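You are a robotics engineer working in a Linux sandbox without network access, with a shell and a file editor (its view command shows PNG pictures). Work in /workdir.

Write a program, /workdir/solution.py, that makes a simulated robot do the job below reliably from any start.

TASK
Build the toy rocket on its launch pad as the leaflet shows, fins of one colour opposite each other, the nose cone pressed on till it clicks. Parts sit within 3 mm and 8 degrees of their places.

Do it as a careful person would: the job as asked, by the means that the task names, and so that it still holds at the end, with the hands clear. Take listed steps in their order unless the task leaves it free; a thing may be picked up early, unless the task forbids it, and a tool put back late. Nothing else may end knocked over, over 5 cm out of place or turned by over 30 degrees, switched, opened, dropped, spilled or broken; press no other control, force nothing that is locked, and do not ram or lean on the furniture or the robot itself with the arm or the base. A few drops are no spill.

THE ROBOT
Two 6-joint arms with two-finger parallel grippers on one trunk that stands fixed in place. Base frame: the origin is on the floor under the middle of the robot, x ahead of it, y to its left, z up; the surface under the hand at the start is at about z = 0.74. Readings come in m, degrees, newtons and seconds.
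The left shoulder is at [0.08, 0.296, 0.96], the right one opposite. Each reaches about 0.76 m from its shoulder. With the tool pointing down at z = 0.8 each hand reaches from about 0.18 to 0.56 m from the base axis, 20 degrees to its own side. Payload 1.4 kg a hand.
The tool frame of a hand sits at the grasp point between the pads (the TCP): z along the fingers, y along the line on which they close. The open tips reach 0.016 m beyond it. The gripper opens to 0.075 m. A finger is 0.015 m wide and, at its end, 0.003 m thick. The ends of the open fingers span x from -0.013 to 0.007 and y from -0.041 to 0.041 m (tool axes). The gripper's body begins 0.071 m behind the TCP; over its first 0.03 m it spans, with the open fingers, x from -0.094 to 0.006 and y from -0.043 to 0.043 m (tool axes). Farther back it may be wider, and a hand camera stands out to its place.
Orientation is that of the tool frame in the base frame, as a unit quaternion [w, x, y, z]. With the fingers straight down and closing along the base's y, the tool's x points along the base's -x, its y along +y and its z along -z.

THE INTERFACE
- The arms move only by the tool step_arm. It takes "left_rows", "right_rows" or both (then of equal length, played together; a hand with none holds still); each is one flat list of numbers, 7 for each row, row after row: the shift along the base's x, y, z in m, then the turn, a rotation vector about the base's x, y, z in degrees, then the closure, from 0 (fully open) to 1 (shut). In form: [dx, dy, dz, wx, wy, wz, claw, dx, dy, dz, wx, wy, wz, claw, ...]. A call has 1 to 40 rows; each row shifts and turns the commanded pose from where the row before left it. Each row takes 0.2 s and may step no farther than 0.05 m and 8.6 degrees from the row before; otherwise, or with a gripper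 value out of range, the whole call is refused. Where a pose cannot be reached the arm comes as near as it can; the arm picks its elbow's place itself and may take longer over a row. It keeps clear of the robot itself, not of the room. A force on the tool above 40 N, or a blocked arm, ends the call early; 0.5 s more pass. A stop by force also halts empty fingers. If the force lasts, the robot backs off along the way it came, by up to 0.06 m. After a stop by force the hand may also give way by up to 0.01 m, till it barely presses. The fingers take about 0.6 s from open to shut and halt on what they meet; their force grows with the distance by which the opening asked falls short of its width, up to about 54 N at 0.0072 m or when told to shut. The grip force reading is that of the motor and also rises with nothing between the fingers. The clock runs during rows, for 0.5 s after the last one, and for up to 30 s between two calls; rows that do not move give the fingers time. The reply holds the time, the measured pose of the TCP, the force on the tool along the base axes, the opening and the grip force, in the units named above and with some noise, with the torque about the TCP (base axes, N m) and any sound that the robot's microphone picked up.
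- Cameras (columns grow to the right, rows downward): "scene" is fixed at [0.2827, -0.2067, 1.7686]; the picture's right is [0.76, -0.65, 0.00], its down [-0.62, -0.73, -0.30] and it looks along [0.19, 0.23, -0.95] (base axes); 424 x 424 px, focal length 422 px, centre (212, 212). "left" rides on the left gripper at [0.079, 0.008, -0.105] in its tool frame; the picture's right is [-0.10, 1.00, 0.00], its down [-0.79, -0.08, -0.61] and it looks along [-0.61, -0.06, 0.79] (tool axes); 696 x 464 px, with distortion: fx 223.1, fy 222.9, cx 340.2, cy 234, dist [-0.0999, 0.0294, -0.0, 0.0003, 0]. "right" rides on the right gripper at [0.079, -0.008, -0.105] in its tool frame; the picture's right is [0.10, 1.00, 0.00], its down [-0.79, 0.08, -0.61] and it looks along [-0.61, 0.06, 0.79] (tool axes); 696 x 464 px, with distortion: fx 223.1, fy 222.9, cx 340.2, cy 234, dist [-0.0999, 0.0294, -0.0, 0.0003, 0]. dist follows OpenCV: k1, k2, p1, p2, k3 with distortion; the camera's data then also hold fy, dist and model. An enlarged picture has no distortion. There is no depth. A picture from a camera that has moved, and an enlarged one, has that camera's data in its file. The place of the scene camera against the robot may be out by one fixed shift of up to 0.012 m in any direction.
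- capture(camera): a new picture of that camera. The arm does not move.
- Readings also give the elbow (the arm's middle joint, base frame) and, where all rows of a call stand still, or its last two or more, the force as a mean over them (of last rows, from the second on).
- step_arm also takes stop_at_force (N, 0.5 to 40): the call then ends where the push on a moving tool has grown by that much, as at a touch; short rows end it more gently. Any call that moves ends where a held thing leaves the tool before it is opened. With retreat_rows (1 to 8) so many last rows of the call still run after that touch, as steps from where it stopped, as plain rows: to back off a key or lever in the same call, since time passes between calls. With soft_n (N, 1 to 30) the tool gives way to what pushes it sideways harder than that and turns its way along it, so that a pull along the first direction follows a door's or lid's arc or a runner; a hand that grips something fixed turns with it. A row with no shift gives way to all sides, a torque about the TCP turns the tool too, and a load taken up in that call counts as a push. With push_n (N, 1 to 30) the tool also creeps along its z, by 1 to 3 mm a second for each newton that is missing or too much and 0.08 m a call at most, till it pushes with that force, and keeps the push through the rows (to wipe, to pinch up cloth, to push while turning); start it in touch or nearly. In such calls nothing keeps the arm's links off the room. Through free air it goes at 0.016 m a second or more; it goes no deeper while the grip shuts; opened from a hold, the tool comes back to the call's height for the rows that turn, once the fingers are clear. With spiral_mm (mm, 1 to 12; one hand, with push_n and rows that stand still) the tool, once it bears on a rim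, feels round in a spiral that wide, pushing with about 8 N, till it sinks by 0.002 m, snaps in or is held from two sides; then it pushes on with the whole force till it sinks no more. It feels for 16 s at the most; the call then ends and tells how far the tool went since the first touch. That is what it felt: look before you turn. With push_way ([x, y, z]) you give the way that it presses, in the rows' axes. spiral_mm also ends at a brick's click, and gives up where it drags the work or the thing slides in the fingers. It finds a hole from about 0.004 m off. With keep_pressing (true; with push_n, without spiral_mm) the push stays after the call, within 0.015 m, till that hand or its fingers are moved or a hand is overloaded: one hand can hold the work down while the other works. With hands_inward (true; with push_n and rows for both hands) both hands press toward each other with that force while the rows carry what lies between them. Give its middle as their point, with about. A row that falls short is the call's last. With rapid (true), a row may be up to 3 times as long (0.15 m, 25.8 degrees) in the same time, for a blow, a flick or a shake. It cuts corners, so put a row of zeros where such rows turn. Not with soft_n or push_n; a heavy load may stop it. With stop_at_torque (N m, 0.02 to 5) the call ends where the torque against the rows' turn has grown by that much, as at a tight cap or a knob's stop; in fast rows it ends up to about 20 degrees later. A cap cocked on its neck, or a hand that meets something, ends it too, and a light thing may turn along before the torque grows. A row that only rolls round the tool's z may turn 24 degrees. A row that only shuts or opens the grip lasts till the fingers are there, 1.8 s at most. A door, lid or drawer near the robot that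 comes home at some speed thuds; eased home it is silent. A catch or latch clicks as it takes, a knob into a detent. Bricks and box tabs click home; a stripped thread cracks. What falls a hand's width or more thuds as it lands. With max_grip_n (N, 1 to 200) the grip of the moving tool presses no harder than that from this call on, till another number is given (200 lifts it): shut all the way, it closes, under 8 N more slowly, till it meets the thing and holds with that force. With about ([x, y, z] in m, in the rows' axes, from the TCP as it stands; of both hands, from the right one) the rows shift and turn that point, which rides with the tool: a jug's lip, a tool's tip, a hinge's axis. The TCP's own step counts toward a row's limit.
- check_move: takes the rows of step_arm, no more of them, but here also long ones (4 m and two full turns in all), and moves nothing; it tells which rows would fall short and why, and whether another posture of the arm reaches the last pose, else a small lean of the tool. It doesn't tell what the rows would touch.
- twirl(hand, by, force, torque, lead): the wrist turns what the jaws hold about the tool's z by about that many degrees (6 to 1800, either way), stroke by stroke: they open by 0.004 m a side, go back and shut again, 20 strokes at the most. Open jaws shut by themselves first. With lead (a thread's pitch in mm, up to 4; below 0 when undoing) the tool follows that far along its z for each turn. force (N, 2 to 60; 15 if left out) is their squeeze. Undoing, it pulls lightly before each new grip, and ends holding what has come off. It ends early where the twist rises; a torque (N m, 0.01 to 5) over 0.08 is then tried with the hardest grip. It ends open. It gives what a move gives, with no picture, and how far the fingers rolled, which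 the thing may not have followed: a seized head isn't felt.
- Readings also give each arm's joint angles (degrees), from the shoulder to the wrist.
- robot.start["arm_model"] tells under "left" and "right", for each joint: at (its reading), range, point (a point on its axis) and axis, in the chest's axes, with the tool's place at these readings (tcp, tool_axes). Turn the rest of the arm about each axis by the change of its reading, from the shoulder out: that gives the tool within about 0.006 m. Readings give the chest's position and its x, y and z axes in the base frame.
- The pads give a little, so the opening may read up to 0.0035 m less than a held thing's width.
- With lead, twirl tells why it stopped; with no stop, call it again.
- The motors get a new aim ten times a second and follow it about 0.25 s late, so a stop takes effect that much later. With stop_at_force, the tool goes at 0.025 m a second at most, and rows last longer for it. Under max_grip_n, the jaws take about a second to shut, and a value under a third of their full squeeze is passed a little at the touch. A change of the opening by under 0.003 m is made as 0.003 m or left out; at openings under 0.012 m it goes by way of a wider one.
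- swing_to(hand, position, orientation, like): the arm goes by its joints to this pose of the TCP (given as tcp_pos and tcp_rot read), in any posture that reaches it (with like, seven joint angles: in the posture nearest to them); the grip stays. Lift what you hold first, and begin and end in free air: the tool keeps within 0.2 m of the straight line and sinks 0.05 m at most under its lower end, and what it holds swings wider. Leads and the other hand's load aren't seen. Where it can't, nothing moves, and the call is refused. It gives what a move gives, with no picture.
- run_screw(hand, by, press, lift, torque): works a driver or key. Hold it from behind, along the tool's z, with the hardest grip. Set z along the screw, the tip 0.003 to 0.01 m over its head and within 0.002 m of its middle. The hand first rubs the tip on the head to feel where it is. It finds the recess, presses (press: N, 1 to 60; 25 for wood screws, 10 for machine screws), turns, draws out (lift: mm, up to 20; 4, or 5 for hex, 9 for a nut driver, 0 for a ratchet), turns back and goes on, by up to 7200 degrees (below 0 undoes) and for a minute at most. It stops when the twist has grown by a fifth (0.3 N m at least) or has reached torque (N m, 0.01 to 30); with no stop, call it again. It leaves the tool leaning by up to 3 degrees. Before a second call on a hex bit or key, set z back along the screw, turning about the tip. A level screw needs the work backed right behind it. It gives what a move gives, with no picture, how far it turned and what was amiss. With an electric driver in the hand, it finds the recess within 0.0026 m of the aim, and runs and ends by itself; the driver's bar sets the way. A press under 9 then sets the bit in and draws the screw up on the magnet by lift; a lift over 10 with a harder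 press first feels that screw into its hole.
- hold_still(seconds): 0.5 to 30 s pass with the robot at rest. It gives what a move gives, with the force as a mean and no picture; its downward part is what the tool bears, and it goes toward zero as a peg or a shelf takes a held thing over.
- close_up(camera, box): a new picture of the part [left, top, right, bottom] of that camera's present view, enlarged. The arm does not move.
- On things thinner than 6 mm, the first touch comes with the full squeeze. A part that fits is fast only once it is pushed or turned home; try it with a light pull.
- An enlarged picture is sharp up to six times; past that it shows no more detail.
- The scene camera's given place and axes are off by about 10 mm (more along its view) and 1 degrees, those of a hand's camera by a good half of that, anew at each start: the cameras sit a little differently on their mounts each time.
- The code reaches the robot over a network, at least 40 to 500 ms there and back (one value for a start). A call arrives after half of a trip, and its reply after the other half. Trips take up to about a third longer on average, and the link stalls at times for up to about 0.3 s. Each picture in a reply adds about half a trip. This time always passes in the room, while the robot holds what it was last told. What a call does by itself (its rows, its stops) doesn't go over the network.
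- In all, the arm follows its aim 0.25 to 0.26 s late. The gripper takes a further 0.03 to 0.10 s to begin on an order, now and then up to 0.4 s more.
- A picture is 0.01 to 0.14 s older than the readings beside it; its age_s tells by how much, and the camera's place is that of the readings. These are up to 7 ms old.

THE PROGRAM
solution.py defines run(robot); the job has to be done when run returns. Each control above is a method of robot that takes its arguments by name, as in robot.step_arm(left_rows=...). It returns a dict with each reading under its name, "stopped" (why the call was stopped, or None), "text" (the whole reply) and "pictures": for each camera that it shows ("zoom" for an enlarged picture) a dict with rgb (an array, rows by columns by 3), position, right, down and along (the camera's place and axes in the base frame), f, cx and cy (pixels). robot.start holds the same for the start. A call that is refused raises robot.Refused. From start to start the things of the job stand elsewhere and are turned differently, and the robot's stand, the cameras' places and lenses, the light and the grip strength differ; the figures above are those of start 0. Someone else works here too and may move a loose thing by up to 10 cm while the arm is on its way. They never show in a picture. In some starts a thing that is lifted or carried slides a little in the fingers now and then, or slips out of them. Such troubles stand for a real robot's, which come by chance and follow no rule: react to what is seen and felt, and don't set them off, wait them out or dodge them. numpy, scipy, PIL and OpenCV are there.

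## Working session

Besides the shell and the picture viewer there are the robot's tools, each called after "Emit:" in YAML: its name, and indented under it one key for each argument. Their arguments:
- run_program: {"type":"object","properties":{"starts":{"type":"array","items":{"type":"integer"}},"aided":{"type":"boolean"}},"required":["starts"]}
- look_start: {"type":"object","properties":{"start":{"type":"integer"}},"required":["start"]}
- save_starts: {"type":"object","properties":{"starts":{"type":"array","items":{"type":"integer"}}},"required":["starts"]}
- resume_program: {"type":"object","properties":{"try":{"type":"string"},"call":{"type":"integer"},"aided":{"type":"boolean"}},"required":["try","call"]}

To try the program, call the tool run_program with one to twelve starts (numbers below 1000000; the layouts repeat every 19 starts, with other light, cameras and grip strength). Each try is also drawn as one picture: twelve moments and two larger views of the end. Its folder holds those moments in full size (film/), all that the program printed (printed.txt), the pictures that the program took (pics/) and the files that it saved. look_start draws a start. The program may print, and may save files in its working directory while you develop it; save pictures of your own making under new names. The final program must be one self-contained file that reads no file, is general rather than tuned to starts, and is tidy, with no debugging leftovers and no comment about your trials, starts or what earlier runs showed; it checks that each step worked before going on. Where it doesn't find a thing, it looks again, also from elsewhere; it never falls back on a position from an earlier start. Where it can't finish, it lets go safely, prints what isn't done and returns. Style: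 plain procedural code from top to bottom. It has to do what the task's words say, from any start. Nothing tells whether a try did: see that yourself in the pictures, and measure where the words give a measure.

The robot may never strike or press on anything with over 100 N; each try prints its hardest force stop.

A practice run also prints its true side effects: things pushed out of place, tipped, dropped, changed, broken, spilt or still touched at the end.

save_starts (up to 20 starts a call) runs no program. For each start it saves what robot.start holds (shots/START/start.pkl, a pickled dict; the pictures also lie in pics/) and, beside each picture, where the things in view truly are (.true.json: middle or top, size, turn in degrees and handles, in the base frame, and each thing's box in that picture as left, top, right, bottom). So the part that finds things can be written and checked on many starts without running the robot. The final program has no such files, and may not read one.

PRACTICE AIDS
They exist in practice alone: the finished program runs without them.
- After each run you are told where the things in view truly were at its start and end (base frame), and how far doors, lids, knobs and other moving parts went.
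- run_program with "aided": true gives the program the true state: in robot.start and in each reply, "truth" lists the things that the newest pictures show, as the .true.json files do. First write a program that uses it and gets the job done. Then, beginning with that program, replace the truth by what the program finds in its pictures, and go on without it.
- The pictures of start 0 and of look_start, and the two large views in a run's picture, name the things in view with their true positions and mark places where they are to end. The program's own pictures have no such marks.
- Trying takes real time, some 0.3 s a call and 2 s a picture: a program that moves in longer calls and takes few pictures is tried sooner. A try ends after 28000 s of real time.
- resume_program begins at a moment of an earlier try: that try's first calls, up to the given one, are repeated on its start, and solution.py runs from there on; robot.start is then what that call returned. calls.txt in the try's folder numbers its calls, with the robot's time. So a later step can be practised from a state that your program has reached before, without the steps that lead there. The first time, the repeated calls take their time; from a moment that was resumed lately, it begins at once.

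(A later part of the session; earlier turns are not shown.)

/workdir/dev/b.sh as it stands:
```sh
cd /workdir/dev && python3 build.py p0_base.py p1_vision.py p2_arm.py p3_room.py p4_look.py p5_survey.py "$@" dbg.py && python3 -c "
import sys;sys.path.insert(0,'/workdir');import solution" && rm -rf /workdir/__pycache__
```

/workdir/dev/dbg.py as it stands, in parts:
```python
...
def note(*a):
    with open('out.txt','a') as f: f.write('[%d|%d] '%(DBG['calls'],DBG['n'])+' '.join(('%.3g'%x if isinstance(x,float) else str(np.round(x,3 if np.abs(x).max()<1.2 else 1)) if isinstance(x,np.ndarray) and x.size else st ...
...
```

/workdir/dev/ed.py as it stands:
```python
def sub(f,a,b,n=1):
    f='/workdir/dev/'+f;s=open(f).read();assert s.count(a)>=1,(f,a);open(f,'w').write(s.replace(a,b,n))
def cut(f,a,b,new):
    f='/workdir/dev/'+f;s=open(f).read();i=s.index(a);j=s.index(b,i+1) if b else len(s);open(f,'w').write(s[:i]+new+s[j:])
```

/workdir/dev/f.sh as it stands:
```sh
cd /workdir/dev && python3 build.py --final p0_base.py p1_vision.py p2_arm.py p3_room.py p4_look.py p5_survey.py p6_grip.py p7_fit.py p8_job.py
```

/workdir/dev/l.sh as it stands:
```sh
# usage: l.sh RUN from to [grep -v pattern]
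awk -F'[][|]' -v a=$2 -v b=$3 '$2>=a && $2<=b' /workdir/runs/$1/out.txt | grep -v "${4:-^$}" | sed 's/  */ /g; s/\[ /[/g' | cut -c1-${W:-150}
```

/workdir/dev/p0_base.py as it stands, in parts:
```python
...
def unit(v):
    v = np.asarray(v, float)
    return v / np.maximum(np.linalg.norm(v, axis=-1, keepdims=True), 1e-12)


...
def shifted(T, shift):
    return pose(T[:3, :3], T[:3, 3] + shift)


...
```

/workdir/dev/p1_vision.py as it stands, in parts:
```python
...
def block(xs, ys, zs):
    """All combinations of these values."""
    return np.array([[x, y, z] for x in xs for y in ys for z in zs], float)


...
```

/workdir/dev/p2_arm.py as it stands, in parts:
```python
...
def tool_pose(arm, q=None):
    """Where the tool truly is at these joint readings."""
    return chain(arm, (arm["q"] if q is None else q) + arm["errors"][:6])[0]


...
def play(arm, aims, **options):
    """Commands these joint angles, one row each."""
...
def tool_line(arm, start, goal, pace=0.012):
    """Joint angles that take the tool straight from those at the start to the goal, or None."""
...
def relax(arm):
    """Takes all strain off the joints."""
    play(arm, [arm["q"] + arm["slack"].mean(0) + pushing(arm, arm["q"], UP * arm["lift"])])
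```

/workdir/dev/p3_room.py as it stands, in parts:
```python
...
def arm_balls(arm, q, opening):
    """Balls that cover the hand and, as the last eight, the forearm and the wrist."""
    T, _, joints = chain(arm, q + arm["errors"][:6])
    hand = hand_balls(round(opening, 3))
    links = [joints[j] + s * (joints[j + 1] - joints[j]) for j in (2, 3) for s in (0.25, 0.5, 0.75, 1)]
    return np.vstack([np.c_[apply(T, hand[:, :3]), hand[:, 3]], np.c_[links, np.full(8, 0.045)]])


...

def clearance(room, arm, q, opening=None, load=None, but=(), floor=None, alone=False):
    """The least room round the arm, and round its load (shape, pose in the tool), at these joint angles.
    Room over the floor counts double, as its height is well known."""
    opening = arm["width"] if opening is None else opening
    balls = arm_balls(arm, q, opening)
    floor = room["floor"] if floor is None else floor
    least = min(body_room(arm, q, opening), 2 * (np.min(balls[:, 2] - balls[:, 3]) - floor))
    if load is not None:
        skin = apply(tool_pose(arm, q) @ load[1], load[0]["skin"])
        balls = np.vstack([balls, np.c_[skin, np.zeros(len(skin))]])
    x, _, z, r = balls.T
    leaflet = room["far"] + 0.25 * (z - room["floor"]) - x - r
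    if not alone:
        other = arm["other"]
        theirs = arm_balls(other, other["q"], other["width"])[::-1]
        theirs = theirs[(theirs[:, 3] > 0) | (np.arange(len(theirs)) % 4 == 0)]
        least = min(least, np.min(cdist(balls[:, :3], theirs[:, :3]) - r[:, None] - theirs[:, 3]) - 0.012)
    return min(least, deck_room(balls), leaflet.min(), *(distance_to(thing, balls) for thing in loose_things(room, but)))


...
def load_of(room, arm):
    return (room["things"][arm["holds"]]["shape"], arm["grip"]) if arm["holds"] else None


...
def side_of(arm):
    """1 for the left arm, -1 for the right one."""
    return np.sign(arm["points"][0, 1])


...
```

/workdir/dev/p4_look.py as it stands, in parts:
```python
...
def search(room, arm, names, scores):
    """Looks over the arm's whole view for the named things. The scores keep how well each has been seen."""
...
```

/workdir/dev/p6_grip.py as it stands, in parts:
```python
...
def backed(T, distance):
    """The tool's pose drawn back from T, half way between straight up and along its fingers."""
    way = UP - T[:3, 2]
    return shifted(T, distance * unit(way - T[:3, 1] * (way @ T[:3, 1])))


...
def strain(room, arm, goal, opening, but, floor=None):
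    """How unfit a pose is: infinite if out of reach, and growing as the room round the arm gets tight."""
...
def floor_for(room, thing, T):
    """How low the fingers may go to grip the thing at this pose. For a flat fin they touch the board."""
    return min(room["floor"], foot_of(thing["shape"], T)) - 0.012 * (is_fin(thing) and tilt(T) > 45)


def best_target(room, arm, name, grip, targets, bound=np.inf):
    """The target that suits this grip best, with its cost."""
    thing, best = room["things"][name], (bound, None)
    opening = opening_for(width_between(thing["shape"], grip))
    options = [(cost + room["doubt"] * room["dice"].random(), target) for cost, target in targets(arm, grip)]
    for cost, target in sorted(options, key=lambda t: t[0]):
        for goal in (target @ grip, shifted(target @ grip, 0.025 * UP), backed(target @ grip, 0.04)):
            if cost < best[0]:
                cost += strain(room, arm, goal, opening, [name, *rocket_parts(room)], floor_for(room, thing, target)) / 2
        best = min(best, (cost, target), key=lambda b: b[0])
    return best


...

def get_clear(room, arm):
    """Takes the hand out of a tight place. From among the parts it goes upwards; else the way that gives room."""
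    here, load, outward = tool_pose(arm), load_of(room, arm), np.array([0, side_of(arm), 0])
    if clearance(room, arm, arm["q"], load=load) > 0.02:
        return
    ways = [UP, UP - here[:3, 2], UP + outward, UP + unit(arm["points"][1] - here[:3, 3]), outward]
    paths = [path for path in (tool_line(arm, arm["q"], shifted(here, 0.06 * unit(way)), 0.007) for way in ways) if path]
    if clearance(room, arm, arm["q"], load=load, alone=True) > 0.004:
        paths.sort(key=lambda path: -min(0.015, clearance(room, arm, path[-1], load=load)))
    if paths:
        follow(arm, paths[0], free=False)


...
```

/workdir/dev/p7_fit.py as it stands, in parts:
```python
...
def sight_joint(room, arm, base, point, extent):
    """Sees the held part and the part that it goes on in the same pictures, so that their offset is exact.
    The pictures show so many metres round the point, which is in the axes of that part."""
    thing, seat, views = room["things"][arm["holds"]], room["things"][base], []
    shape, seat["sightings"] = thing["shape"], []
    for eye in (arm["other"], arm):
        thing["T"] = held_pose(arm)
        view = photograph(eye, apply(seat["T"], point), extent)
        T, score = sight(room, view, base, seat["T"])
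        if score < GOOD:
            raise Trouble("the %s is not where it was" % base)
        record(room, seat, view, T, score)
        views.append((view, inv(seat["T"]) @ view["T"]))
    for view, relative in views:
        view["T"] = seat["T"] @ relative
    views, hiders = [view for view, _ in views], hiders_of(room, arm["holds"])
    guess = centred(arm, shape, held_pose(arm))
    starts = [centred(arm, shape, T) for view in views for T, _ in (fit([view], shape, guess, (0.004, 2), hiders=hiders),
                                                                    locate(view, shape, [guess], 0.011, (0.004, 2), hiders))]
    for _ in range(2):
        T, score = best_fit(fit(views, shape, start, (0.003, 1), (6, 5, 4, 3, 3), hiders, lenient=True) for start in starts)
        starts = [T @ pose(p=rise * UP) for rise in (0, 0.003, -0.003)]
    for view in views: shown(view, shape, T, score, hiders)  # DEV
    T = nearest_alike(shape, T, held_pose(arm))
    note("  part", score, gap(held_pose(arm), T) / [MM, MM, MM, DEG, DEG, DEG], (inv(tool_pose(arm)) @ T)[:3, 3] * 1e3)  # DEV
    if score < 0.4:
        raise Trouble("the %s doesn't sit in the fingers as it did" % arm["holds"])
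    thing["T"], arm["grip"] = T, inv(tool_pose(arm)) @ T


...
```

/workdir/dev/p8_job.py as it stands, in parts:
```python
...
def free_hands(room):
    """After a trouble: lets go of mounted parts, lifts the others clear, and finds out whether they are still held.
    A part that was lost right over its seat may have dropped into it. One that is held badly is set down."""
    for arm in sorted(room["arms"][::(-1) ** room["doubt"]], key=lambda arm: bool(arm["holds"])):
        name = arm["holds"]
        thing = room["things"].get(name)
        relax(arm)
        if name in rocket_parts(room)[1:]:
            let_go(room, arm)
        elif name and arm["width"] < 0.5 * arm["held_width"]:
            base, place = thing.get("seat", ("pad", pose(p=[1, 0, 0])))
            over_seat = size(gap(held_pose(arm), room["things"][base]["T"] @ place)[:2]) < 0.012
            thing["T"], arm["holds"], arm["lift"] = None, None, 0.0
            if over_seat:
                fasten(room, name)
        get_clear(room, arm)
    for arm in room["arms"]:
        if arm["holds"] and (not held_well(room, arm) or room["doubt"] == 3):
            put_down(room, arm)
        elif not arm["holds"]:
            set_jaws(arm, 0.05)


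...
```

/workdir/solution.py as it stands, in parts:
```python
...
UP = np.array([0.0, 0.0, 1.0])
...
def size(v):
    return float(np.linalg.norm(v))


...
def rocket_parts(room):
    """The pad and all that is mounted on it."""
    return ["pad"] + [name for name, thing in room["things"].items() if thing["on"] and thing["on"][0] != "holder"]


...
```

```bash
cd /workdir/dev && mkdir -p old/pre_apart && cp p[0-8]_*.py old/pre_apart/ && cat > /tmp/e.py <<'EOF'
from ed import *
sub('p3_room.py','''def clearance(room, arm, q,''','''def room_between(arm, balls):
    """The room between the balls and the other arm."""
    other = arm["other"]
    theirs = arm_balls(other, other["q"], other["width"])[::-1]
    theirs = theirs[(theirs[:, 3] > 0) | (np.arange(len(theirs)) % 4 == 0)]
    return np.min(cdist(balls[:, :3], theirs[:, :3]) - balls[:, 3:] - theirs[:, 3]) - 0.012


def clearance(room, arm, q,''')
sub('p3_room.py','''        other = arm["other"]
        theirs = arm_balls(other, other["q"], other["width"])[::-1]
        theirs = theirs[(theirs[:, 3] > 0) | (np.arange(len(theirs)) % 4 == 0)]
        least = min(least, np.min(cdist(balls[:, :3], theirs[:, :3]) - r[:, None] - theirs[:, 3]) - 0.012)
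''','''        least = min(least, room_between(arm, balls))
''')
sub('p6_grip.py','''def get_clear(room, arm):''','''def give_way(room, arm, least, distance):
    """Draws the hand away if it has less than so much room from the other arm. Its aim moves in
    a straight line, with no lead for the friction, as the robot may let it come no nearer at all."""
    if room_between(arm, arm_balls(arm, arm["q"], arm["width"])) > least:
        return
    here, load, best = tool_pose(arm, arm["aim"]), load_of(room, arm), (-np.inf, None)
    for way in (-here[:3, 2], *block((-1, 0, 1), (0, side_of(arm)), (0, 1))):
        path = way.any() and tool_line(arm, arm["aim"], shifted(here, distance * unit(way)), 0.007)
        if path:
            gain = np.mean([clearance(room, arm, q, load=load) for q in path])
            best = max(best, (gain + 0.003 * room["doubt"] * room["dice"].random(), path), key=lambda b: b[0])
    note("give way", arm["side"], room_between(arm, arm_balls(arm, arm["q"], arm["width"])) * 1e3, best[0] * 1e3)  # DEV
    if best[1]:
        play(arm, best[1] + best[1][-1:])


def get_clear(room, arm):''')
sub('p7_fit.py','''    shape, seat["sightings"] = thing["shape"], []
    for eye in''','''    shape, seat["sightings"] = thing["shape"], []
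    give_way(room, arm["other"], 0.012, 0.03)
    for eye in''')
sub('p8_job.py','''        thing = room["things"].get(name)
        relax(arm)''','''        thing = room["things"].get(name)
        if not name:
            give_way(room, arm, 0.03, 0.06)
        relax(arm)''')
EOF
PYTHONPATH=. python3 /tmp/e.py && grep -n "def block" -A4 p0_base.py p1_vision.py && cat > o19.py <<'EOF'
import sys,glob,pickle,builtins,time
builtins.note=lambda *a:print('   ',*a);builtins.shown=lambda *a:None
from p8_job import *
import p6_grip as P6
np.set_printoptions(precision=3,suppress=True,linewidth=200)
for d,call in(('031_start225',153),('031_start225',132),('030_start220',None),('031_start314',None),('031_start304',None)):
    d='/workdir/runs/'+d;P=pickle.load(open(d+'/dbg.pkl','rb'))['plays']
    room=pickle.load(open(d+'/ck_2.pkl','rb'))[0];L,R=room['arms'];A=dict(left=L,right=R);L['width']=.02;R['width']=.028
    S=[]
    for p in P:
        A[p['side']].update(q=p['q'],aim=p['aim'],h=p['holds'])
        if L.get('h') or R.get('h'):S.append((abs(p['call']-call) if call else room_between(L,arm_balls(L,L['q'],.02)),p['call'],L['q'],L['aim'],R['q'],R['aim'],'right' if L.get('h') else 'left'))
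    _,c,L['q'],L['aim'],R['q'],R['aim'],h=min(S,key=lambda s:s[0]);arm=A[h]
    P6.play=lambda arm,path:print('   way',(tool_pose(arm,path[-1])-tool_pose(arm,arm['aim']))[:3,3],np.array([room_between(arm,arm_balls(arm,q,.02)) for q in [arm['aim']]+path])*1e3)
    print(d[-12:],c,h);t=time.time();give_way(room,arm,.03,.06);give_way(room,arm,.03,.03);print(time.time()-t)
EOF
python3 o19.py
```

```text
p1_vision.py:52:def block(xs, ys, zs):
p1_vision.py-53-    """All combinations of these values."""
p1_vision.py-54-    return np.array([[x, y, z] for x in xs for y in ys for z in zs], float)
p1_vision.py-55-
p1_vision.py-56-
--
p1_vision.py:221:def blocked(solids, eye, points, far=1.0, slack=8e-5):
p1_vision.py-222-    """Which of the rays from the eye to the points (or beyond) run into one of the solids."""
p1_vision.py-223-    hit = np.zeros(len(points), bool)
p1_vision.py-224-    for planes in solids:
p1_vision.py-225-        rate = (points - eye) @ planes[:, :3].T
031_start225 153 left
    give way left 9.086857451486848 33.03240687103653
   way [-0.    0.06 -0.  ] [10.3   11.274 14.161 18.826 24.99  32.206 39.892 47.391 54.047 59.272 62.604 63.748 63.748]
    give way left 9.086857451486848 20.160690204455186
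   way [-0.006  0.026  0.014] [10.3   10.997 13.082 16.408 20.48  24.444 27.329 28.384 28.384]
0.4734921455383301
031_start225 132 left
    give way left 1.9487175146212683 30.661952071439746
   way [-0.    0.06 -0.  ] [ 2.246  3.317  6.473 11.526 18.13  25.78  33.853 41.674 48.577 53.975 57.409 58.587 58.587]
    give way left 1.9487175146212683 14.220091974522505
   way [-0.    0.03 -0.  ] [ 2.246  3.556  7.267 12.72  18.872 24.486 28.402 29.806 29.806]
0.3942861557006836
030_start220 86 left
    give way left 7.4778713894574595 32.96107453242901
   way [-0.042  0.042 -0.   ] [10.599 11.734 15.061 20.339 27.169 35.014 43.242 50.322 56.63  61.609 64.795 65.891 65.891]
    give way left 7.4778713894574595 26.842633051325336
   way [-0.021  0.021 -0.   ] [10.599 11.987 15.894 21.579 27.933 33.691 37.692 39.123 39.123]
0.44211912155151367
031_start314 211 left
    give way left 10.57519918711718 27.940135284992365
   way [-0.    0.06 -0.  ] [11.504 12.534 15.597 20.461 25.378 30.453 36.279 42.173 47.694 52.174 55.069 56.072 56.072]
    give way left 10.57519918711718 24.855096005600284
   way [-0.    0.03 -0.  ] [11.504 12.765 16.373 21.488 25.84  29.549 32.334 33.365 33.365]
0.40734362602233887
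031_start304 192 left
    give way left 21.74923273713542 42.75513844806052
   way [-0.026  0.032  0.043] [17.396 18.583 22.056 27.55  33.958 41.317 46.766 51.691 56.321 60.103 62.576 63.436 63.436]
    give way left 21.74923273713542 34.09869799615641
   way [-0.017  0.017  0.017] [17.396 18.826 22.851 28.702 35.232 41.139 45.238 46.702 46.702]
0.4550786018371582
```

```bash
cd /workdir/dev && cat > x_near.py <<'EOF'
_give_way=give_way
def give_way(room,arm,least,distance):
    if least>0.02 or room['doubt'] or room.get('seen_trouble'):
        room['seen_trouble']=True
        return _give_way(room,arm,least,distance)
EOF
sed -i "s/^RESUME=.*/RESUME=('031_start225',2)/" dbg.py && sh b.sh p6_grip.py p7_fit.py p8_job.py x_near.py && sed -i "s/^RESUME=.*/RESUME=None/" dbg.py && grep -n "^RESUME" ../solution.py dbg.py
```

```text
../solution.py:2358:RESUME=('031_start225',2)
dbg.py:72:RESUME=None
```

Emit:
resume_program:
  try: "031_start225"
  call: 99

```text
start 225: the program ran to its end; ended at 1116 s after 505 calls; force stops 0; side effects: none; picture: runs/032_start225/film.png
truly, at the start (base frame, m): launch pad middle [0.424, 0.061, 0.791], turned 98.0 degrees; fin hub middle [0.219, 0.002, 0.782], turned 67.0 degrees; yellow rocket fin middle [0.314, -0.12, 0.775], turned 174.0 degrees; blue rocket fin middle [0.31, -0.156, 0.775], turned 174.0 degrees; yellow rocket fin middle [0.307, -0.192, 0.775], turned 174.0 degrees; blue rocket fin middle [0.303, -0.228, 0.775], turned 174.0 degrees; rocket body tube middle [0.314, 0.267, 0.796], turned 6.0 degrees; nose cone middle [0.414, 0.211, 0.769], turned 61.0 degrees; fin holder middle [0.307, -0.174, 0.756], turned -96.0 degrees; green project board middle [0.315, 0.016, 0.744], turned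 -96.0 degrees; rocket leaflet middle [0.675, -0.129, 0.873], turned -108.0 degrees
truly, at the end (base frame, m): launch pad middle [0.39, 0.031, 0.791], turned 88.0 degrees; fin hub middle [0.389, 0.031, 0.796], turned -42.0 degrees; yellow rocket fin middle [0.418, 0.005, 0.789], turned -42.0 degrees; blue rocket fin middle [0.415, 0.059, 0.789], turned 48.0 degrees; yellow rocket fin middle [0.361, 0.056, 0.789], turned 138.0 degrees; blue rocket fin middle [0.364, 0.003, 0.789], turned -132.0 degrees; rocket body tube middle [0.39, 0.031, 0.86], turned -24.0 degrees; nose cone middle [0.39, 0.031, 0.929], turned -150.0 degrees; fin holder middle [0.307, -0.17, 0.756], turned -95.0 degrees; green project board middle [0.315, 0.016, 0.744], turned -96.0 degrees
Trouble: the right arm was at the end of its reach
Trouble: the right arm was stopped in row 4 (right hand): the held thing left the tool; the commanded pose is now the measured one
Trouble: the left arm's way is blocked
Trouble: the left arm's way is blocked
Trouble: the left arm's way is blocked
Trouble: the left arm was stopped in row 11 (left hand): the held thing left the tool; the commanded pose is now the measured one
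The rocket is built.
```

```bash
cd /workdir/dev && grep -n "TROUBLE\|give way\|CHECKPOINT\|size up\|>>" /workdir/runs/032_start225/out.txt | cut -c1-190
```

```text
25:[125|7]   >> step_arm {} None ['right hand out of reach, approached as far as the arm can: row 3 (row 3: the arm would meet the other arm; short by 0.004 m and 0.0 degrees)']
26:[125|7] TROUBLE the right arm was at the end of its reach
27:[125|7] give way left 8.9 32.4
100:[184|26] CHECKPOINT 3 184
108:[186|27] CHECKPOINT 4 186
141:[226|37] CHECKPOINT 5 226
187:[292|52] CHECKPOINT 6 292
233:[352|67] CHECKPOINT 7 352
240:[366|69]   >> step_arm {'max_grip_n': 20} stopped in row 4 (right hand): the held thing left the tool; the commanded pose is now the measured one ['stopped in row 4 (right hand): the hel
241:[366|69] TROUBLE the right arm was stopped in row 4 (right hand): the held thing left the tool; the commanded pose is now the measured one
313:[437|90] CHECKPOINT 8 437
344:[471|100] CHECKPOINT 9 471
366:[484|103] TROUBLE the left arm's way is blocked
395:[497|108] TROUBLE the left arm's way is blocked
423:[509|113] TROUBLE the left arm's way is blocked
429:[518|117]   >> step_arm {} stopped in row 11 (left hand): the held thing left the tool; the commanded pose is now the measured one ['heard: thud', 'stopped in row 11 (left hand): the hel
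430:[518|117] TROUBLE the left arm was stopped in row 11 (left hand): the held thing left the tool; the commanded pose is now the measured one
503:[597|143]   >> step_arm {} None ['heard: snap']
510:[603|144] CHECKPOINT 10 603
```

```bash
cd /workdir/dev && W=170 sh l.sh 032_start225 471 604 "\] \(first\|second\) .* fin\|slack\|floor\|hover\|slide" | head -130
```

```text
[471|100] sight hub right [0.85] [0.5 0.4 -0.3 2.6 -0.5 -1.3]
[471|100] proud tube 0.64 [-0.303 -0.491 -0.115 -1.025 0.461 0.043]
[471|100] CHECKPOINT 9 471
[471|100] plan cone 7.12 left [0.036 -0.566 -0.824] [-9.1 3.2 29.6]
[471|100] free place cone [0. 0.37 0.23]
[471|100] free place cone [0.056 0.39 -0.17 ]
[471|100] plan cone 2.04 left [-0. -0. -1.] [-3.9 0. 26. ]
[471|100] travel right [0.29 -0.36 1.02] routes [26.4] 20
[473|100] travel left [0.406 0.208 0.832] routes [-5.1 -2.8 0.8 10.2] 7.26
[476|101] sight cone left [0.976] [2.1 3.2 0.5 -0.9 0.6 0.2]
[479|102] sight cone left [0.968] [-0.353 0.157 -0.08 0.038 0.038 0.191]
[480|102] at grip cone [0.715 0.692 0.221]
[482|102] width 41.6 of 42.4 31.3
[484|103] sight cone left [0.529 0.271] [-6. -8.5 -9.6 -1.2 -0. -2.1]
[484|103] sight cone left [0.208 0.19 ] [1. 2.7 2.4 0.5 0.7 3.2]
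[484|103] sight cone left [0.425 0.148] [-7.4 -17. -5.9 1.9 -0.2 2.8]
[484|103] sight cone left [0.589 0.314] [-8.1 -9.5 -15.9 -1.5 0.8 -3.6]
[484|103] sight cone left [0.533 0.5 ] [-5. -8.2 -9.9 2.9 -2.3 -1. ]
[484|103] sight cone left [0.529 0.371] [-11.3 -16.6 -9. -3.5 2.4 -2.4]
[484|103] sight cone left [0.779 0.642] [1.6 2.2 -1. -8.7 5.9 1.2]
[484|103] free place cone [0. 0.37 0.23]
[484|103] free place cone [0.057 0.39 -0.17 ]
[484|103] target cone 1.96
[484|103] travel left [0.37 0.217 0.824] routes [-30.4] -36.5
[484|103] TROUBLE the left arm's way is blocked
[487|104] sight cone left [0.828] [1.2 1.4 1.1 -1.7 2.3 1. ]
[488|104] travel left [0.29 0.36 1.02] routes [41.9] 20
[489|104] travel left [0.27 0.17 1.03] routes [82.3] 20
[492|106] search pad left [0.342 0.028 0.772] 0.85 [0.387 0.033 0.744] 1.6 0.743
[493|107] search holder left [0.296 -0.139 0.772] 0.984 [0.306 -0.173 0.743] 0.662 0.742
[493|107] travel left [0.29 0.36 1.02] routes [83.5] 20
[494|107] pad [0.388 0.033 0.787] 1.56
[494|107] hub [0.388 0.033 0.791] 1.56
[494|107] holder [0.306 -0.173 0.75 ] 0.661
[494|107] tube [0.39 0.033 0.856] 1.56
[494|107] cone [0.404 0.207 0.778] 143
[494|107] first yellow fin [0.416 0.006 0.784] 1.56
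[494|107] second yellow fin [0.361 0.06 0.785] 1.56
[494|107] first blue fin [0.415 0.06 0.784] 1.56
[494|107] second blue fin [0.361 0.005 0.785] 1.56
[494|107] look from right 0 0 0
[494|107] travel right [0.35 -0.008 0.933] routes [27.7] 20
[496|108] sight hub right [0.767 0.392 0.563 0.733 0.587 0.545 0.767] [-0.1 -0.2 3.3 -0.5 -0.7 3.2]
[496|108] quarters [705.1 0. 680.1 0. ] {0: 'yellow', 2: 'yellow', 1: 'blue', 3: 'blue'} [[4, 231, 0], [0, 0, 0], [10, 225, 0], [0, 0, 224]]
[496|108] target cone inf
[496|108] free place cone [0. 0.37 0.23]
[496|108] free place cone [0.058 0.39 -0.17 ]
[496|108] target cone 1.97
[496|108] travel right [0.29 -0.36 1.02] routes [29.4] 20
[497|108] travel left [0.37 0.216 0.823] routes [-42.1] -50.5
[497|108] TROUBLE the left arm's way is blocked
[500|109] sight cone left [0.903] [0.7 0.2 -0.3 -1.2 0.2 0.3]
[501|109] travel left [0.27 0.17 1.03] routes [82.7] 20
[504|111] search pad left [0.342 0.03 0.772] 0.91 [0.387 0.033 0.744] 1.61 0.743
[505|112] search holder left [0.296 -0.139 0.772] 0.988 [0.306 -0.172 0.743] 0.658 0.742
[505|112] travel left [0.29 0.36 1.02] routes [83.4] 20
[506|112] pad [0.388 0.033 0.787] 1.57
[506|112] hub [0.389 0.033 0.792] 1.57
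[506|112] holder [0.306 -0.172 0.75 ] 0.657
[506|112] tube [0.39 0.033 0.856] 1.57
[506|112] cone [0.302 0.358 0.998] 166
[506|112] first yellow fin [0.416 0.006 0.784] 1.57
[506|112] second yellow fin [0.361 0.06 0.786] 1.57
[506|112] first blue fin [0.415 0.06 0.784] 1.57
[506|112] second blue fin [0.361 0.005 0.786] 1.57
[506|112] look from right 0 0 0
[506|112] travel right [0.35 -0.007 0.933] routes [27.7] 20
[508|113] sight hub right [0.765 0.391 0.678 0.7 0.567 0.539 0.769] [0.2 0.2 2.4 -0.5 -0.8 3.2]
[508|113] quarters [706. 0. 681. 0.] {0: 'yellow', 2: 'yellow', 1: 'blue', 3: 'blue'} [[5, 230, 0], [0, 0, 0], [10, 225, 0], [0, 0, 226]]
[508|113] target cone inf
[508|113] free place cone [0. 0.37 0.23]
[508|113] free place cone [0.059 0.39 -0.18 ]
[508|113] target cone 2.81
[508|113] travel right [0.29 -0.36 1.02] routes [29.5] 20
[509|113] travel left [0.37 0.216 0.824] routes [-40.4] -48.5
[509|113] TROUBLE the left arm's way is blocked
[512|114] sight cone left [0.912] [3.6 -0. -0.9 -0.3 2.5 0.1]
[513|114] travel left [0.27 0.17 1.03] routes [82.8] 20
[516|116] search pad left [0.342 0.031 0.772] 0.911 [0.387 0.033 0.745] 1.22 0.744
[517|117] search holder left [0.296 -0.139 0.772] 0.988 [0.306 -0.173 0.743] 0.648 0.742
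[517|117] travel left [0.29 0.36 1.02] routes [83.4] 20
[518|117] >> step_arm {} stopped in row 11 (left hand): the held thing left the tool; the commanded pose is now the measured one ['heard: thud', 'stopped in row 11 (left 
[518|117] TROUBLE the left arm was stopped in row 11 (left hand): the held thing left the tool; the commanded pose is now the measured one
[523|117] travel left [0.29 0.36 1.02] routes [83.4] 20
[525|117] travel left [0.27 0.17 1.03] routes [82.2] 20
[528|119] search pad left [0.36 0.055 0.772] 0.953 [0.387 0.034 0.746] 0.929 0.745
[529|120] search holder left [0.296 -0.139 0.772] 0.989 [0.306 -0.172 0.743] 0.64 0.742
[529|120] moved [-0.016 0.134 -0.287] [1.1 1.7 179.9]
[530|121] search cone left [0.481 -0.048 0.772] 0.412 [0.479 -0.1 0.762] 105 0.733
[530|121] travel left [0.27 0.36 1.02] routes [67.9] 20
[533|123] search cone left [0.592 -0.291 0.772] 0.385 [0.587 -0.299 0.77 ] 107 0.74
[534|124] search cone left [0.501 -0.136 0.772] 0.381 [0.484 -0.162 0.78 ] 104 0.752
[535|125] search cone left [0.372 0.068 0.772] 0.298 [0.374 0.05 0.766] 3.05 0.766
[536|126] search cone left [0.377 0.007 0.772] 0.302 [0.392 0.023 0.8 ] 103 0.772
[536|126] travel left [0.33 0.16 0.98] routes [69.5] 20
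[539|128] search cone left [0.419 -0.087 0.772] 0.362 [0.466 -0.118 0.752] 102 0.725
[540|129] search cone left [0.403 0.04 0.772] 0.316 [0.379 0.044 0.766] 105 0.737
[540|129] travel left [0.29 0.36 1.02] routes [83.4] 20
[541|129] travel right [0.27 -0.17 1.03] routes [84.5] 20
[544|131] search cone right [0.195 0.476 0.772] 0.915 [0.189 0.53 0.764] 104 0.736
[544|131] travel right [0.29 -0.36 1.02] routes [83.4] 20
[545|131] pad [0.388 0.034 0.789] 0.898
[545|131] hub [0.388 0.034 0.793] 0.898
[545|131] holder [0.306 -0.172 0.75 ] 0.641
[545|131] tube [0.389 0.034 0.858] 0.898
[545|131] cone [0.197 0.499 0.756] 104
[545|131] first yellow fin [0.415 0.007 0.786] 0.898
[545|131] second yellow fin [0.36 0.061 0.787] 0.898
[545|131] first blue fin [0.414 0.061 0.786] 0.898
[545|131] second blue fin [0.361 0.006 0.787] 0.898
[545|131] look from right 0 0 0
[545|131] travel right [0.349 -0.007 0.935] routes [27.5] 20
[547|132] sight hub right [0.723 0.323 0.554 0.674 0.576 0.536 0.75 ] [0.8 -0.8 2.1 0.1 -0.1 2.4]
[547|132] quarters [701.1 0. 676.1 0. ] {0: 'yellow', 2: 'yellow', 1: 'blue', 3: 'blue'} [[4, 231, 0], [0, 0, 0], [10, 225, 0], [0, 0, 220]]
[547|132] plan cone 30.1 left [-0.42 0.382 -0.824] [-8.8 3.9 29.6]
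[547|132] free place cone [0. 0.37 0.23]
[547|132] free place cone [0.059 0.39 -0.18 ]
[547|132] plan cone 31.5 left [-0.389 0.266 -0.882] [-9.1 3.9 28.3]
[547|132] travel right [0.29 -0.36 1.02] routes [25.9] 19.4
[549|132] travel left [0.221 0.492 0.821] routes [22.4] 17.9
[551|133] sight cone left [0.937] [-6.3 2.2 4.3 -1.8 -0.6 0.4]
[555|134] sight cone left [0.872] [0.3 0.7 1.6 1.6 0.5 -0.2]
[561|134] at grip cone [1.3 0.1 -0.2]
[563|134] width 42 of 42.4 26.8
[565|135] sight cone left [0.831] [1.3 -1. -1.3 -1.2 0.5 -3.1]
[565|135] target cone 1.72
[565|135] travel left [0.381 0.037 0.958] routes [2.1 4.9 6.6 9.9] 7.5
[568|135] look from right 0 0 0.02
[568|135] travel right [0.351 -0.06 1.022] routes [34.8] 20
[570|136] sight tube right [0.82] [0.1 0.1 -1.6 -0.2 -0.3 0. ]
```

```bash
cd /workdir/dev && W=170 sh l.sh 032_start225 352 392 "\] \(first\|second\) .* fin\|slack\|floor" | head -40; grep -n "DEV" p3_room.py
```

```text
[352|67] sight hub left [0.902] [0.2 -3. 1.8 0.3 -0.8 -0.8]
[352|67] proud first blue fin 0.744 [0.456 0.269 0.207 0.132 -0.267 0.326]
[352|67] CHECKPOINT 7 352
[352|67] turn hub 2.46 right -180
[352|67] travel left [0.29 0.36 1.02] routes [23.5] 18.8
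[354|67] travel right [0.393 0.031 0.89 ] routes [16.4 21.2] 16.9
[356|68] sight hub right [0.781 0.46 0.616 0.614 0.505 0.531 0.779] [-1.7 0.7 1.2 1.1 1.2 -0.5]
[358|69] sight hub right [0.753 0.474 0.636 0.579 0.508 0.544 0.757] [0.7 -0.6 -1. -0.1 -0.1 -1.6]
[364|69] at grip hub [3.3 1.8 3.2]
[366|69] >> step_arm {'max_grip_n': 20} stopped in row 4 (right hand): the held thing left the tool; the commanded pose is now the measured one ['stopped in row 4 (right 
[366|69] TROUBLE the right arm was stopped in row 4 (right hand): the held thing left the tool; the commanded pose is now the measured one
[372|69] travel right [0.29 -0.36 1.02] routes [34.9] 20
[374|69] travel left [0.27 0.17 1.03] routes [86.1] 20
[377|71] search pad left [0.34 0.032 0.772] 0.954 [0.386 0.034 0.745] 0.691 0.745
[378|72] search holder left [0.295 -0.135 0.772] 0.871 [0.306 -0.173 0.742] 1.19 0.741
[379|73] search tube left [0.405 0.21 0.772] 0.161 [0.459 0.164 0.786] 89.5 0.764
[379|73] search cone left [0.405 0.21 0.772] 0.973 [0.393 0.185 0.775] 104 0.747
[379|73] travel left [0.27 0.36 1.02] routes [69.1] 20
[382|75] search tube left [0.323 0.263 0.772] 0.926 [0.312 0.269 0.745] 0.862 0.745
[382|75] pad [0.386 0.034 0.788] 0.655
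[382|75] hub [0.386 0.034 0.793] 0.655
[382|75] holder [0.306 -0.173 0.749] 1.2
[382|75] tube [0.312 0.269 0.792] 0.851
[382|75] cone [0.408 0.213 0.767] 104
[382|75] first yellow fin [0.359 0.061 0.786] 0.655
[382|75] second yellow fin [0.413 0.007 0.786] 0.655
[382|75] first blue fin [0.359 0.007 0.786] 0.655
[382|75] second blue fin [0.302 -0.226 0.77 ] 1.2
[382|75] look from right 0 0 0
[382|75] travel right [0.305 -0.172 0.879] routes [40.2] 20
[384|76] sight holder right [0.743 0.236 0.33 0.744] [-0.4 4.7 2.3 1.5 0. 0.7]
[384|76] fin second blue fin [0.028]
[384|76] fin second blue fin [0.024]
[384|76] fin second blue fin [0.023]
[384|76] fin second blue fin [0.668]
[384|76] look from right 0 0 0
[384|76] travel right [0.348 -0.007 0.934] routes [44.1] 20
[386|77] sight hub right [0.863] [1.7 0.6 -0.5 -0.1 -0. -2.1]
[386|77] quarters [704.1 9.1 453.1 7.8] {0: 'yellow', 2: 'yellow', 1: 'blue'} [[9, 226, 0], [0, 0, 226], [8, 227, 0], [0, 0, 0]]
[386|77] turn hub 2.38 right -177
124:    note("travel", arm["side"], goal[:3, 3], "routes", np.array([r[0] for r in routes]) * 1e3, enough * 1e3)  # DEV
```

```bash
cd /workdir/dev && cat > /tmp/e.py <<'EOF'
from ed import *
sub('p6_grip.py','''    for cost, target in sorted(options, key=lambda t: t[0]):
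        for goal in (target @ grip, shifted(target @ grip, 0.025 * UP), backed(target @ grip, 0.04)):
            if cost < best[0]:
                cost += strain(room, arm, goal, opening, [name, *rocket_parts(room)], floor_for(room, thing, target)) / 2
''','''    for cost, target in sorted(options, key=lambda t: t[0]):
        on_rocket = size((target - room["things"]["pad"]["T"])[:2, 3]) < 0.02
        but = [name] + rocket_parts(room) * int(on_rocket)
        for goal in (target @ grip, shifted(target @ grip, 0.025 * UP), backed(target @ grip, 0.04)):
            if cost < best[0]:
                cost += strain(room, arm, goal, opening, but, floor_for(room, thing, target)) / 2
''')
EOF
PYTHONPATH=. python3 /tmp/e.py && sed -i "s/^RESUME=.*/RESUME=('032_start225',9)/" dbg.py && sh b.sh p6_grip.py p7_fit.py p8_job.py && sed -i "s/^RESUME=.*/RESUME=None/" dbg.py && grep -n "^RESUME" ../solution.py dbg.py; tail -2 /workdir/runs/032_start225/calls.txt; grep -n "^471 \|^372 " /workdir/runs/032_start225/calls.txt; head -3 /workdir/runs/032_start225/calls.txt
```

```text
../solution.py:2353:RESUME=('032_start225',9)
dbg.py:72:RESUME=None
603 1110.4 s close_up
604 1116.3 s step_arm
372:372 671.1 s swing_to
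471:471 856.4 s close_up
1 3.7 s step_arm
2 7.5 s step_arm
3 11.4 s step_arm
```

Emit:
resume_program:
  try: "032_start225"
  call: 471

```text
start 225: the program ran to its end; ended at 1116 s after 122 calls; force stops 0; side effects: none; picture: runs/033_start225/film.png
truly, at the start (base frame, m): launch pad middle [0.424, 0.061, 0.791], turned 98.0 degrees; fin hub middle [0.219, 0.002, 0.782], turned 67.0 degrees; yellow rocket fin middle [0.314, -0.12, 0.775], turned 174.0 degrees; blue rocket fin middle [0.31, -0.156, 0.775], turned 174.0 degrees; yellow rocket fin middle [0.307, -0.192, 0.775], turned 174.0 degrees; blue rocket fin middle [0.303, -0.228, 0.775], turned 174.0 degrees; rocket body tube middle [0.314, 0.267, 0.796], turned 6.0 degrees; nose cone middle [0.414, 0.211, 0.769], turned 61.0 degrees; fin holder middle [0.307, -0.174, 0.756], turned -96.0 degrees; green project board middle [0.315, 0.016, 0.744], turned -96.0 degrees; rocket leaflet middle [0.675, -0.129, 0.873], turned -108.0 degrees
truly, at the end (base frame, m): launch pad middle [0.391, 0.032, 0.791], turned 88.0 degrees; fin hub middle [0.39, 0.032, 0.796], turned -42.0 degrees; yellow rocket fin middle [0.31, -0.077, 0.755], turned -29.0 degrees; blue rocket fin middle [0.416, 0.06, 0.789], turned 48.0 degrees; yellow rocket fin middle [0.299, -0.082, 0.778], turned 151.0 degrees; blue rocket fin middle [0.365, 0.004, 0.789], turned -132.0 degrees; rocket body tube middle [0.391, 0.032, 0.86], turned -22.0 degrees; nose cone middle [0.391, 0.032, 0.929], turned 122.0 degrees; fin holder middle [0.307, -0.17, 0.756], turned -95.0 degrees; green project board middle [0.315, 0.017, 0.744], turned -96.0 degrees
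Trouble: the left arm was stopped in row 40 (left hand): the held thing left the tool; the commanded pose is now the measured one
Trouble: the left arm was stopped in row 1 (left hand): the held thing left the tool; the commanded pose is now the measured one
The rocket is built.
```

View /workdir/runs/033_start225/film.png

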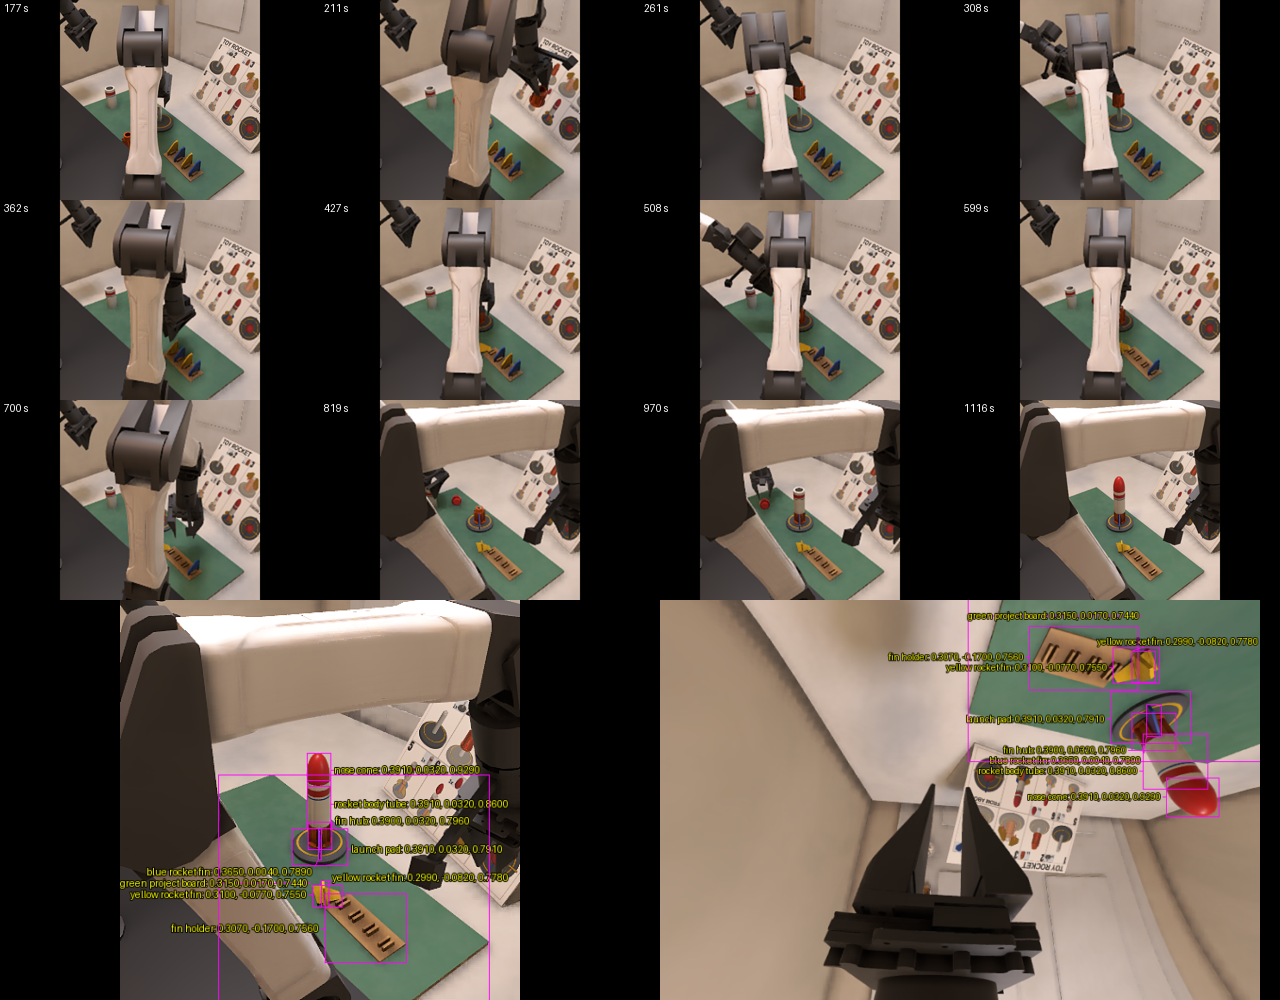

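```bash
cd /workdir/dev && W=170 sh l.sh 033_start225 471 604 "\] \(first\|second\) .* fin\|slack\|floor\|hover\|slide" | head -100
```

```text
[471|0] plan cone 7.12 left [0.036 -0.566 -0.824] [-9.1 3.2 29.6]
[471|0] free place cone [0. 0.37 0.23]
[471|0] free place cone [0.056 0.39 -0.17 ]
[471|0] plan cone 2.04 left [-0. -0. -1.] [-3.9 0. 26. ]
[471|0] travel right [0.29 -0.36 1.02] routes [26.4] 20
[473|0] travel left [0.406 0.208 0.832] routes [-4.9 -3.2 0.9 10. ] 7.06
[476|1] sight cone left [0.988] [-3.9 6.5 0.6 -1.3 -0.2 -3. ]
[479|2] sight cone left [0.967] [0.069 0.545 -0.233 -0.071 0.068 0.071]
[480|2] at grip cone [-0.593 -0.094 -0.287]
[482|2] width 41.4 of 42.4 31.1
[484|3] sight cone left [0.851] [-0.076 -0.284 -0.225 0.177 0.017 0.401]
[484|3] free place cone [0. 0.37 0.23]
[484|3] free place cone [0.056 0.39 -0.17 ]
[484|3] target cone 1.86
[484|3] travel left [0.373 0.235 0.808] routes [42.7] 20
[485|3] >> step_arm {} stopped in row 40 (left hand): the held thing left the tool; the commanded pose is now the measured one ['stopped in row 40 (left hand): the held t
[485|3] TROUBLE the left arm was stopped in row 40 (left hand): the held thing left the tool; the commanded pose is now the measured one
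[490|3] travel left [0.29 0.36 1.02] routes [68.5] 20
[492|3] travel left [0.27 0.17 1.03] routes [82.8] 20
[495|5] search pad left [0.36 0.06 0.772] 0.945 [0.387 0.035 0.746] 1.01 0.745
[496|6] search holder left [0.296 -0.128 0.772] 0.877 [0.306 -0.172 0.743] 0.727 0.742
[497|7] search cone left [0.374 0.246 0.772] 0.943 [0.394 0.268 0.775] 104 0.747
[497|7] travel left [0.29 0.36 1.02] routes [83.6] 20
[498|7] pad [0.388 0.035 0.789] 0.976
[498|7] hub [0.388 0.035 0.793] 0.976
[498|7] holder [0.306 -0.172 0.75 ] 0.727
[498|7] tube [0.389 0.035 0.858] 0.976
[498|7] cone [0.374 0.243 0.767] 104
[498|7] first yellow fin [0.415 0.008 0.786] 0.976
[498|7] second yellow fin [0.36 0.062 0.787] 0.976
[498|7] first blue fin [0.415 0.063 0.786] 0.976
[498|7] second blue fin [0.361 0.008 0.787] 0.976
[498|7] look from right 0 0 0
[498|7] travel right [0.349 -0.005 0.934] routes [27.6] 20
[500|8] sight hub right [0.815] [1.5 -0.5 0.4 -0.4 -0. 2.8]
[500|8] quarters [362.5 0. 337.5 0. ] {0: 'yellow', 2: 'yellow', 1: 'blue', 3: 'blue'} [[179, 56, 0], [0, 0, 0], [174, 61, 0], [0, 0, 220]]
[500|8] plan cone 2.54 left [0.314 0.389 -0.866] [-3.8 0.1 28.1]
[500|8] travel right [0.29 -0.36 1.02] routes [29.8] 20
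[502|8] travel left [0.366 0.234 0.83 ] routes [38.5] 20
[504|9] sight cone left [0.957] [1.9 1.6 -1.7 -2.1 1.9 -0.4]
[508|10] sight cone left [0.895] [-0.3 0.9 1.6 1.1 -0.9 0.1]
[513|10] at grip cone [-0.077 -0.557 0.316]
[515|10] width 41.4 of 42.4 26.3
[517|11] sight cone left [0.2 0.18] [3.2 2.6 -6.7 1.3 -0.4 -2.5]
[517|11] sight cone left [0.263 0.213] [3.6 3.4 1.3 4.1 -3.2 -0.6]
[517|11] sight cone left [0.259 0.177] [4.4 4. 12.4 2.8 -2.3 -0.2]
[517|11] sight cone left [0.75 0.58] [0.1 -0. -7.7 10.1 -8.5 0.2]
[517|11] target cone inf
[517|11] free place cone [0. 0.37 0.23]
[517|11] free place cone [0.059 0.39 -0.18 ]
[517|11] target cone 2.56
[517|11] travel left [0.369 0.222 0.82 ] routes [41.1] 20
[519|11] >> step_arm {} stopped in row 1 (left hand): the held thing left the tool; the commanded pose is now the measured one ['stopped in row 1 (left hand): the held th
[519|11] TROUBLE the left arm was stopped in row 1 (left hand): the held thing left the tool; the commanded pose is now the measured one
[524|11] travel left [0.29 0.36 1.02] routes [66.3] 20
[526|11] travel left [0.27 0.17 1.03] routes [83.6] 20
[529|13] search pad left [0.36 0.06 0.772] 0.966 [0.387 0.035 0.746] 1.05 0.745
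[530|14] search holder left [0.296 -0.126 0.773] 0.882 [0.306 -0.172 0.743] 0.663 0.742
[531|15] search cone left [0.348 0.227 0.773] 0.962 [0.335 0.202 0.777] 104 0.749
[531|15] travel left [0.29 0.36 1.02] routes [83.3] 20
[532|15] pad [0.388 0.035 0.789] 1.02
[532|15] hub [0.388 0.035 0.793] 1.02
[532|15] holder [0.306 -0.172 0.75 ] 0.664
[532|15] tube [0.389 0.035 0.858] 1.02
[532|15] cone [0.35 0.23 0.769] 104
[532|15] first yellow fin [0.416 0.008 0.786] 1.02
[532|15] second yellow fin [0.361 0.062 0.787] 1.02
[532|15] first blue fin [0.415 0.063 0.786] 1.02
[532|15] second blue fin [0.361 0.008 0.787] 1.02
[532|15] look from right 0 0 0
[532|15] travel right [0.35 -0.005 0.935] routes [27.5] 20
[534|16] sight hub right [0.811] [1.1 -0.7 0.9 -0.4 0. 2.7]
[534|16] quarters [364.6 0. 339.6 0. ] {0: 'yellow', 2: 'yellow', 1: 'blue', 3: 'blue'} [[179, 56, 0], [0, 0, 0], [174, 61, 0], [0, 0, 223]]
[534|16] plan cone 3.25 left [-0.246 -0.435 -0.866] [-3.8 0.2 28.1]
[534|16] travel right [0.29 -0.36 1.02] routes [29.1] 20
[536|16] travel left [0.356 0.24 0.832] routes [38.7] 20
[538|17] sight cone left [0.954] [-1.9 -2.3 0.2 1.4 -0.7 0.3]
[541|18] sight cone left [0.869] [0.2 0.6 1.4 -1.5 0.8 -0.1]
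[542|18] at grip cone [0.817 -0.402 0.306]
[544|18] width 41.4 of 42.4 26
[546|19] sight cone left [0.827] [-0.1 1.2 -0.2 0. -0.5 -1.5]
[546|19] target cone 1.41
[546|19] travel left [0.39 0.038 0.955] routes [-9.6 -8.5 -8.5 -6.3 4.2 22. ] 17.6
[549|19] look from right 0 0 0.02
[549|19] travel right [0.317 -0.032 1.02 ] routes [30.6] 20
[551|20] sight tube right [0.828] [1.4 0.2 -0.3 0.8 -0.4 -0. ]
[552|21] sight tube left [0.737 0.737] [-3. -1. 2. 0.4 0.4 -0. ]
[552|21] part 0.781 [1.5 -2.4 0.2 -0.2 1.6 0. ] [24.3 0.1 13.2]
[552|21] first seen [0.2 0.6 14. -2.6 1.1 -0.3]
[557|22] sight tube right [0.808] [2.5 0.7 -2.4 -0.8 -0. 0. ]
[558|23] sight tube left [0.747 0.748] [-1.9 -0.9 2.7 -0.4 -0.8 0. ]
[558|23] part 0.897 [-1.1 1.7 0.3 0.2 -1.4 -0. ] [24.5 0.5 11.2]
[562|24] sight tube right [0.787 0.787] [2.2 0.6 -2.4 0.8 1.1 -0. ]
[563|25] sight tube left [0.756 0.759] [-1.8 -1.1 2.8 -0.7 -0.9 0. ]
[563|25] part 0.869 [-0.185 0.157 -0.135 0.326 0.154 0.001] [24.7 0.5 11. ]
[563|25] DOWN cone [0.1 -0.2 -10.1 0.4 -0.5 -0.2]
[566|25] plan cone 1.48 left [0.441 -0.365 -0.82 ] [0. 0. 30.]
[566|25] travel right [0.29 -0.36 1.02] routes [30.8] 20
[568|25] travel left [0.377 0.045 0.984] routes [16.7 16.7 16.7 16.7 29.1] 20
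[570|26] sight cone left [0.945] [-1.3 0.9 0.7 0.2 0.2 -0. ]
```

```bash
cd /workdir/dev && cat > o20.py <<'EOF'
import glob,re,ast,numpy as np
rows=[]
for f in sorted(glob.glob('/workdir/runs/0[23]*/out.txt')):
    for l in open(f):
        m=re.search(r'quarters \[(.*?)\] (\{.*\}) (\[\[.*\]\])',l)
        if m:
            sc=np.array(m[1].split(),float);taken=ast.literal_eval(m[2]);v=ast.literal_eval(m[3]);q=sc.argmax()
            for s,p in taken.items():
                w=v[(s+q)%4];rows.append((w[0]-w[1 if p=='yellow' else 2],w,p,f.split('/')[3],l.split()[0]))
rows.sort(key=lambda r:-r[0]);print(len(rows))
for r in rows[:16]:print(r)
EOF
python3 o20.py
```

```text
490
(123, [179, 56, 0], 'yellow', '033_start225', '[500|8]')
(123, [179, 56, 0], 'yellow', '033_start225', '[534|16]')
(113, [174, 61, 0], 'yellow', '033_start225', '[500|8]')
(113, [174, 61, 0], 'yellow', '033_start225', '[534|16]')
(0, [0, 0, 0], 'yellow', '023_start10', '[345|116]')
(0, [0, 0, 0], 'yellow', '023_start11', '[147|68]')
(0, [0, 0, 0], 'blue', '023_start11', '[398|134]')
(0, [0, 0, 0], 'blue', '023_start11', '[417|141]')
(0, [0, 0, 0], 'blue', '023_start11', '[441|150]')
(0, [0, 0, 0], 'blue', '023_start11', '[476|162]')
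(0, [0, 0, 0], 'blue', '023_start11', '[501|170]')
(0, [0, 0, 0], 'yellow', '023_start12', '[190|80]')
(0, [0, 0, 0], 'blue', '023_start12', '[299|106]')
(0, [0, 0, 0], 'blue', '023_start13', '[391|128]')
(0, [0, 0, 0], 'blue', '023_start13', '[428|138]')
(0, [0, 0, 0], 'blue', '023_start13', '[454|147]')
```

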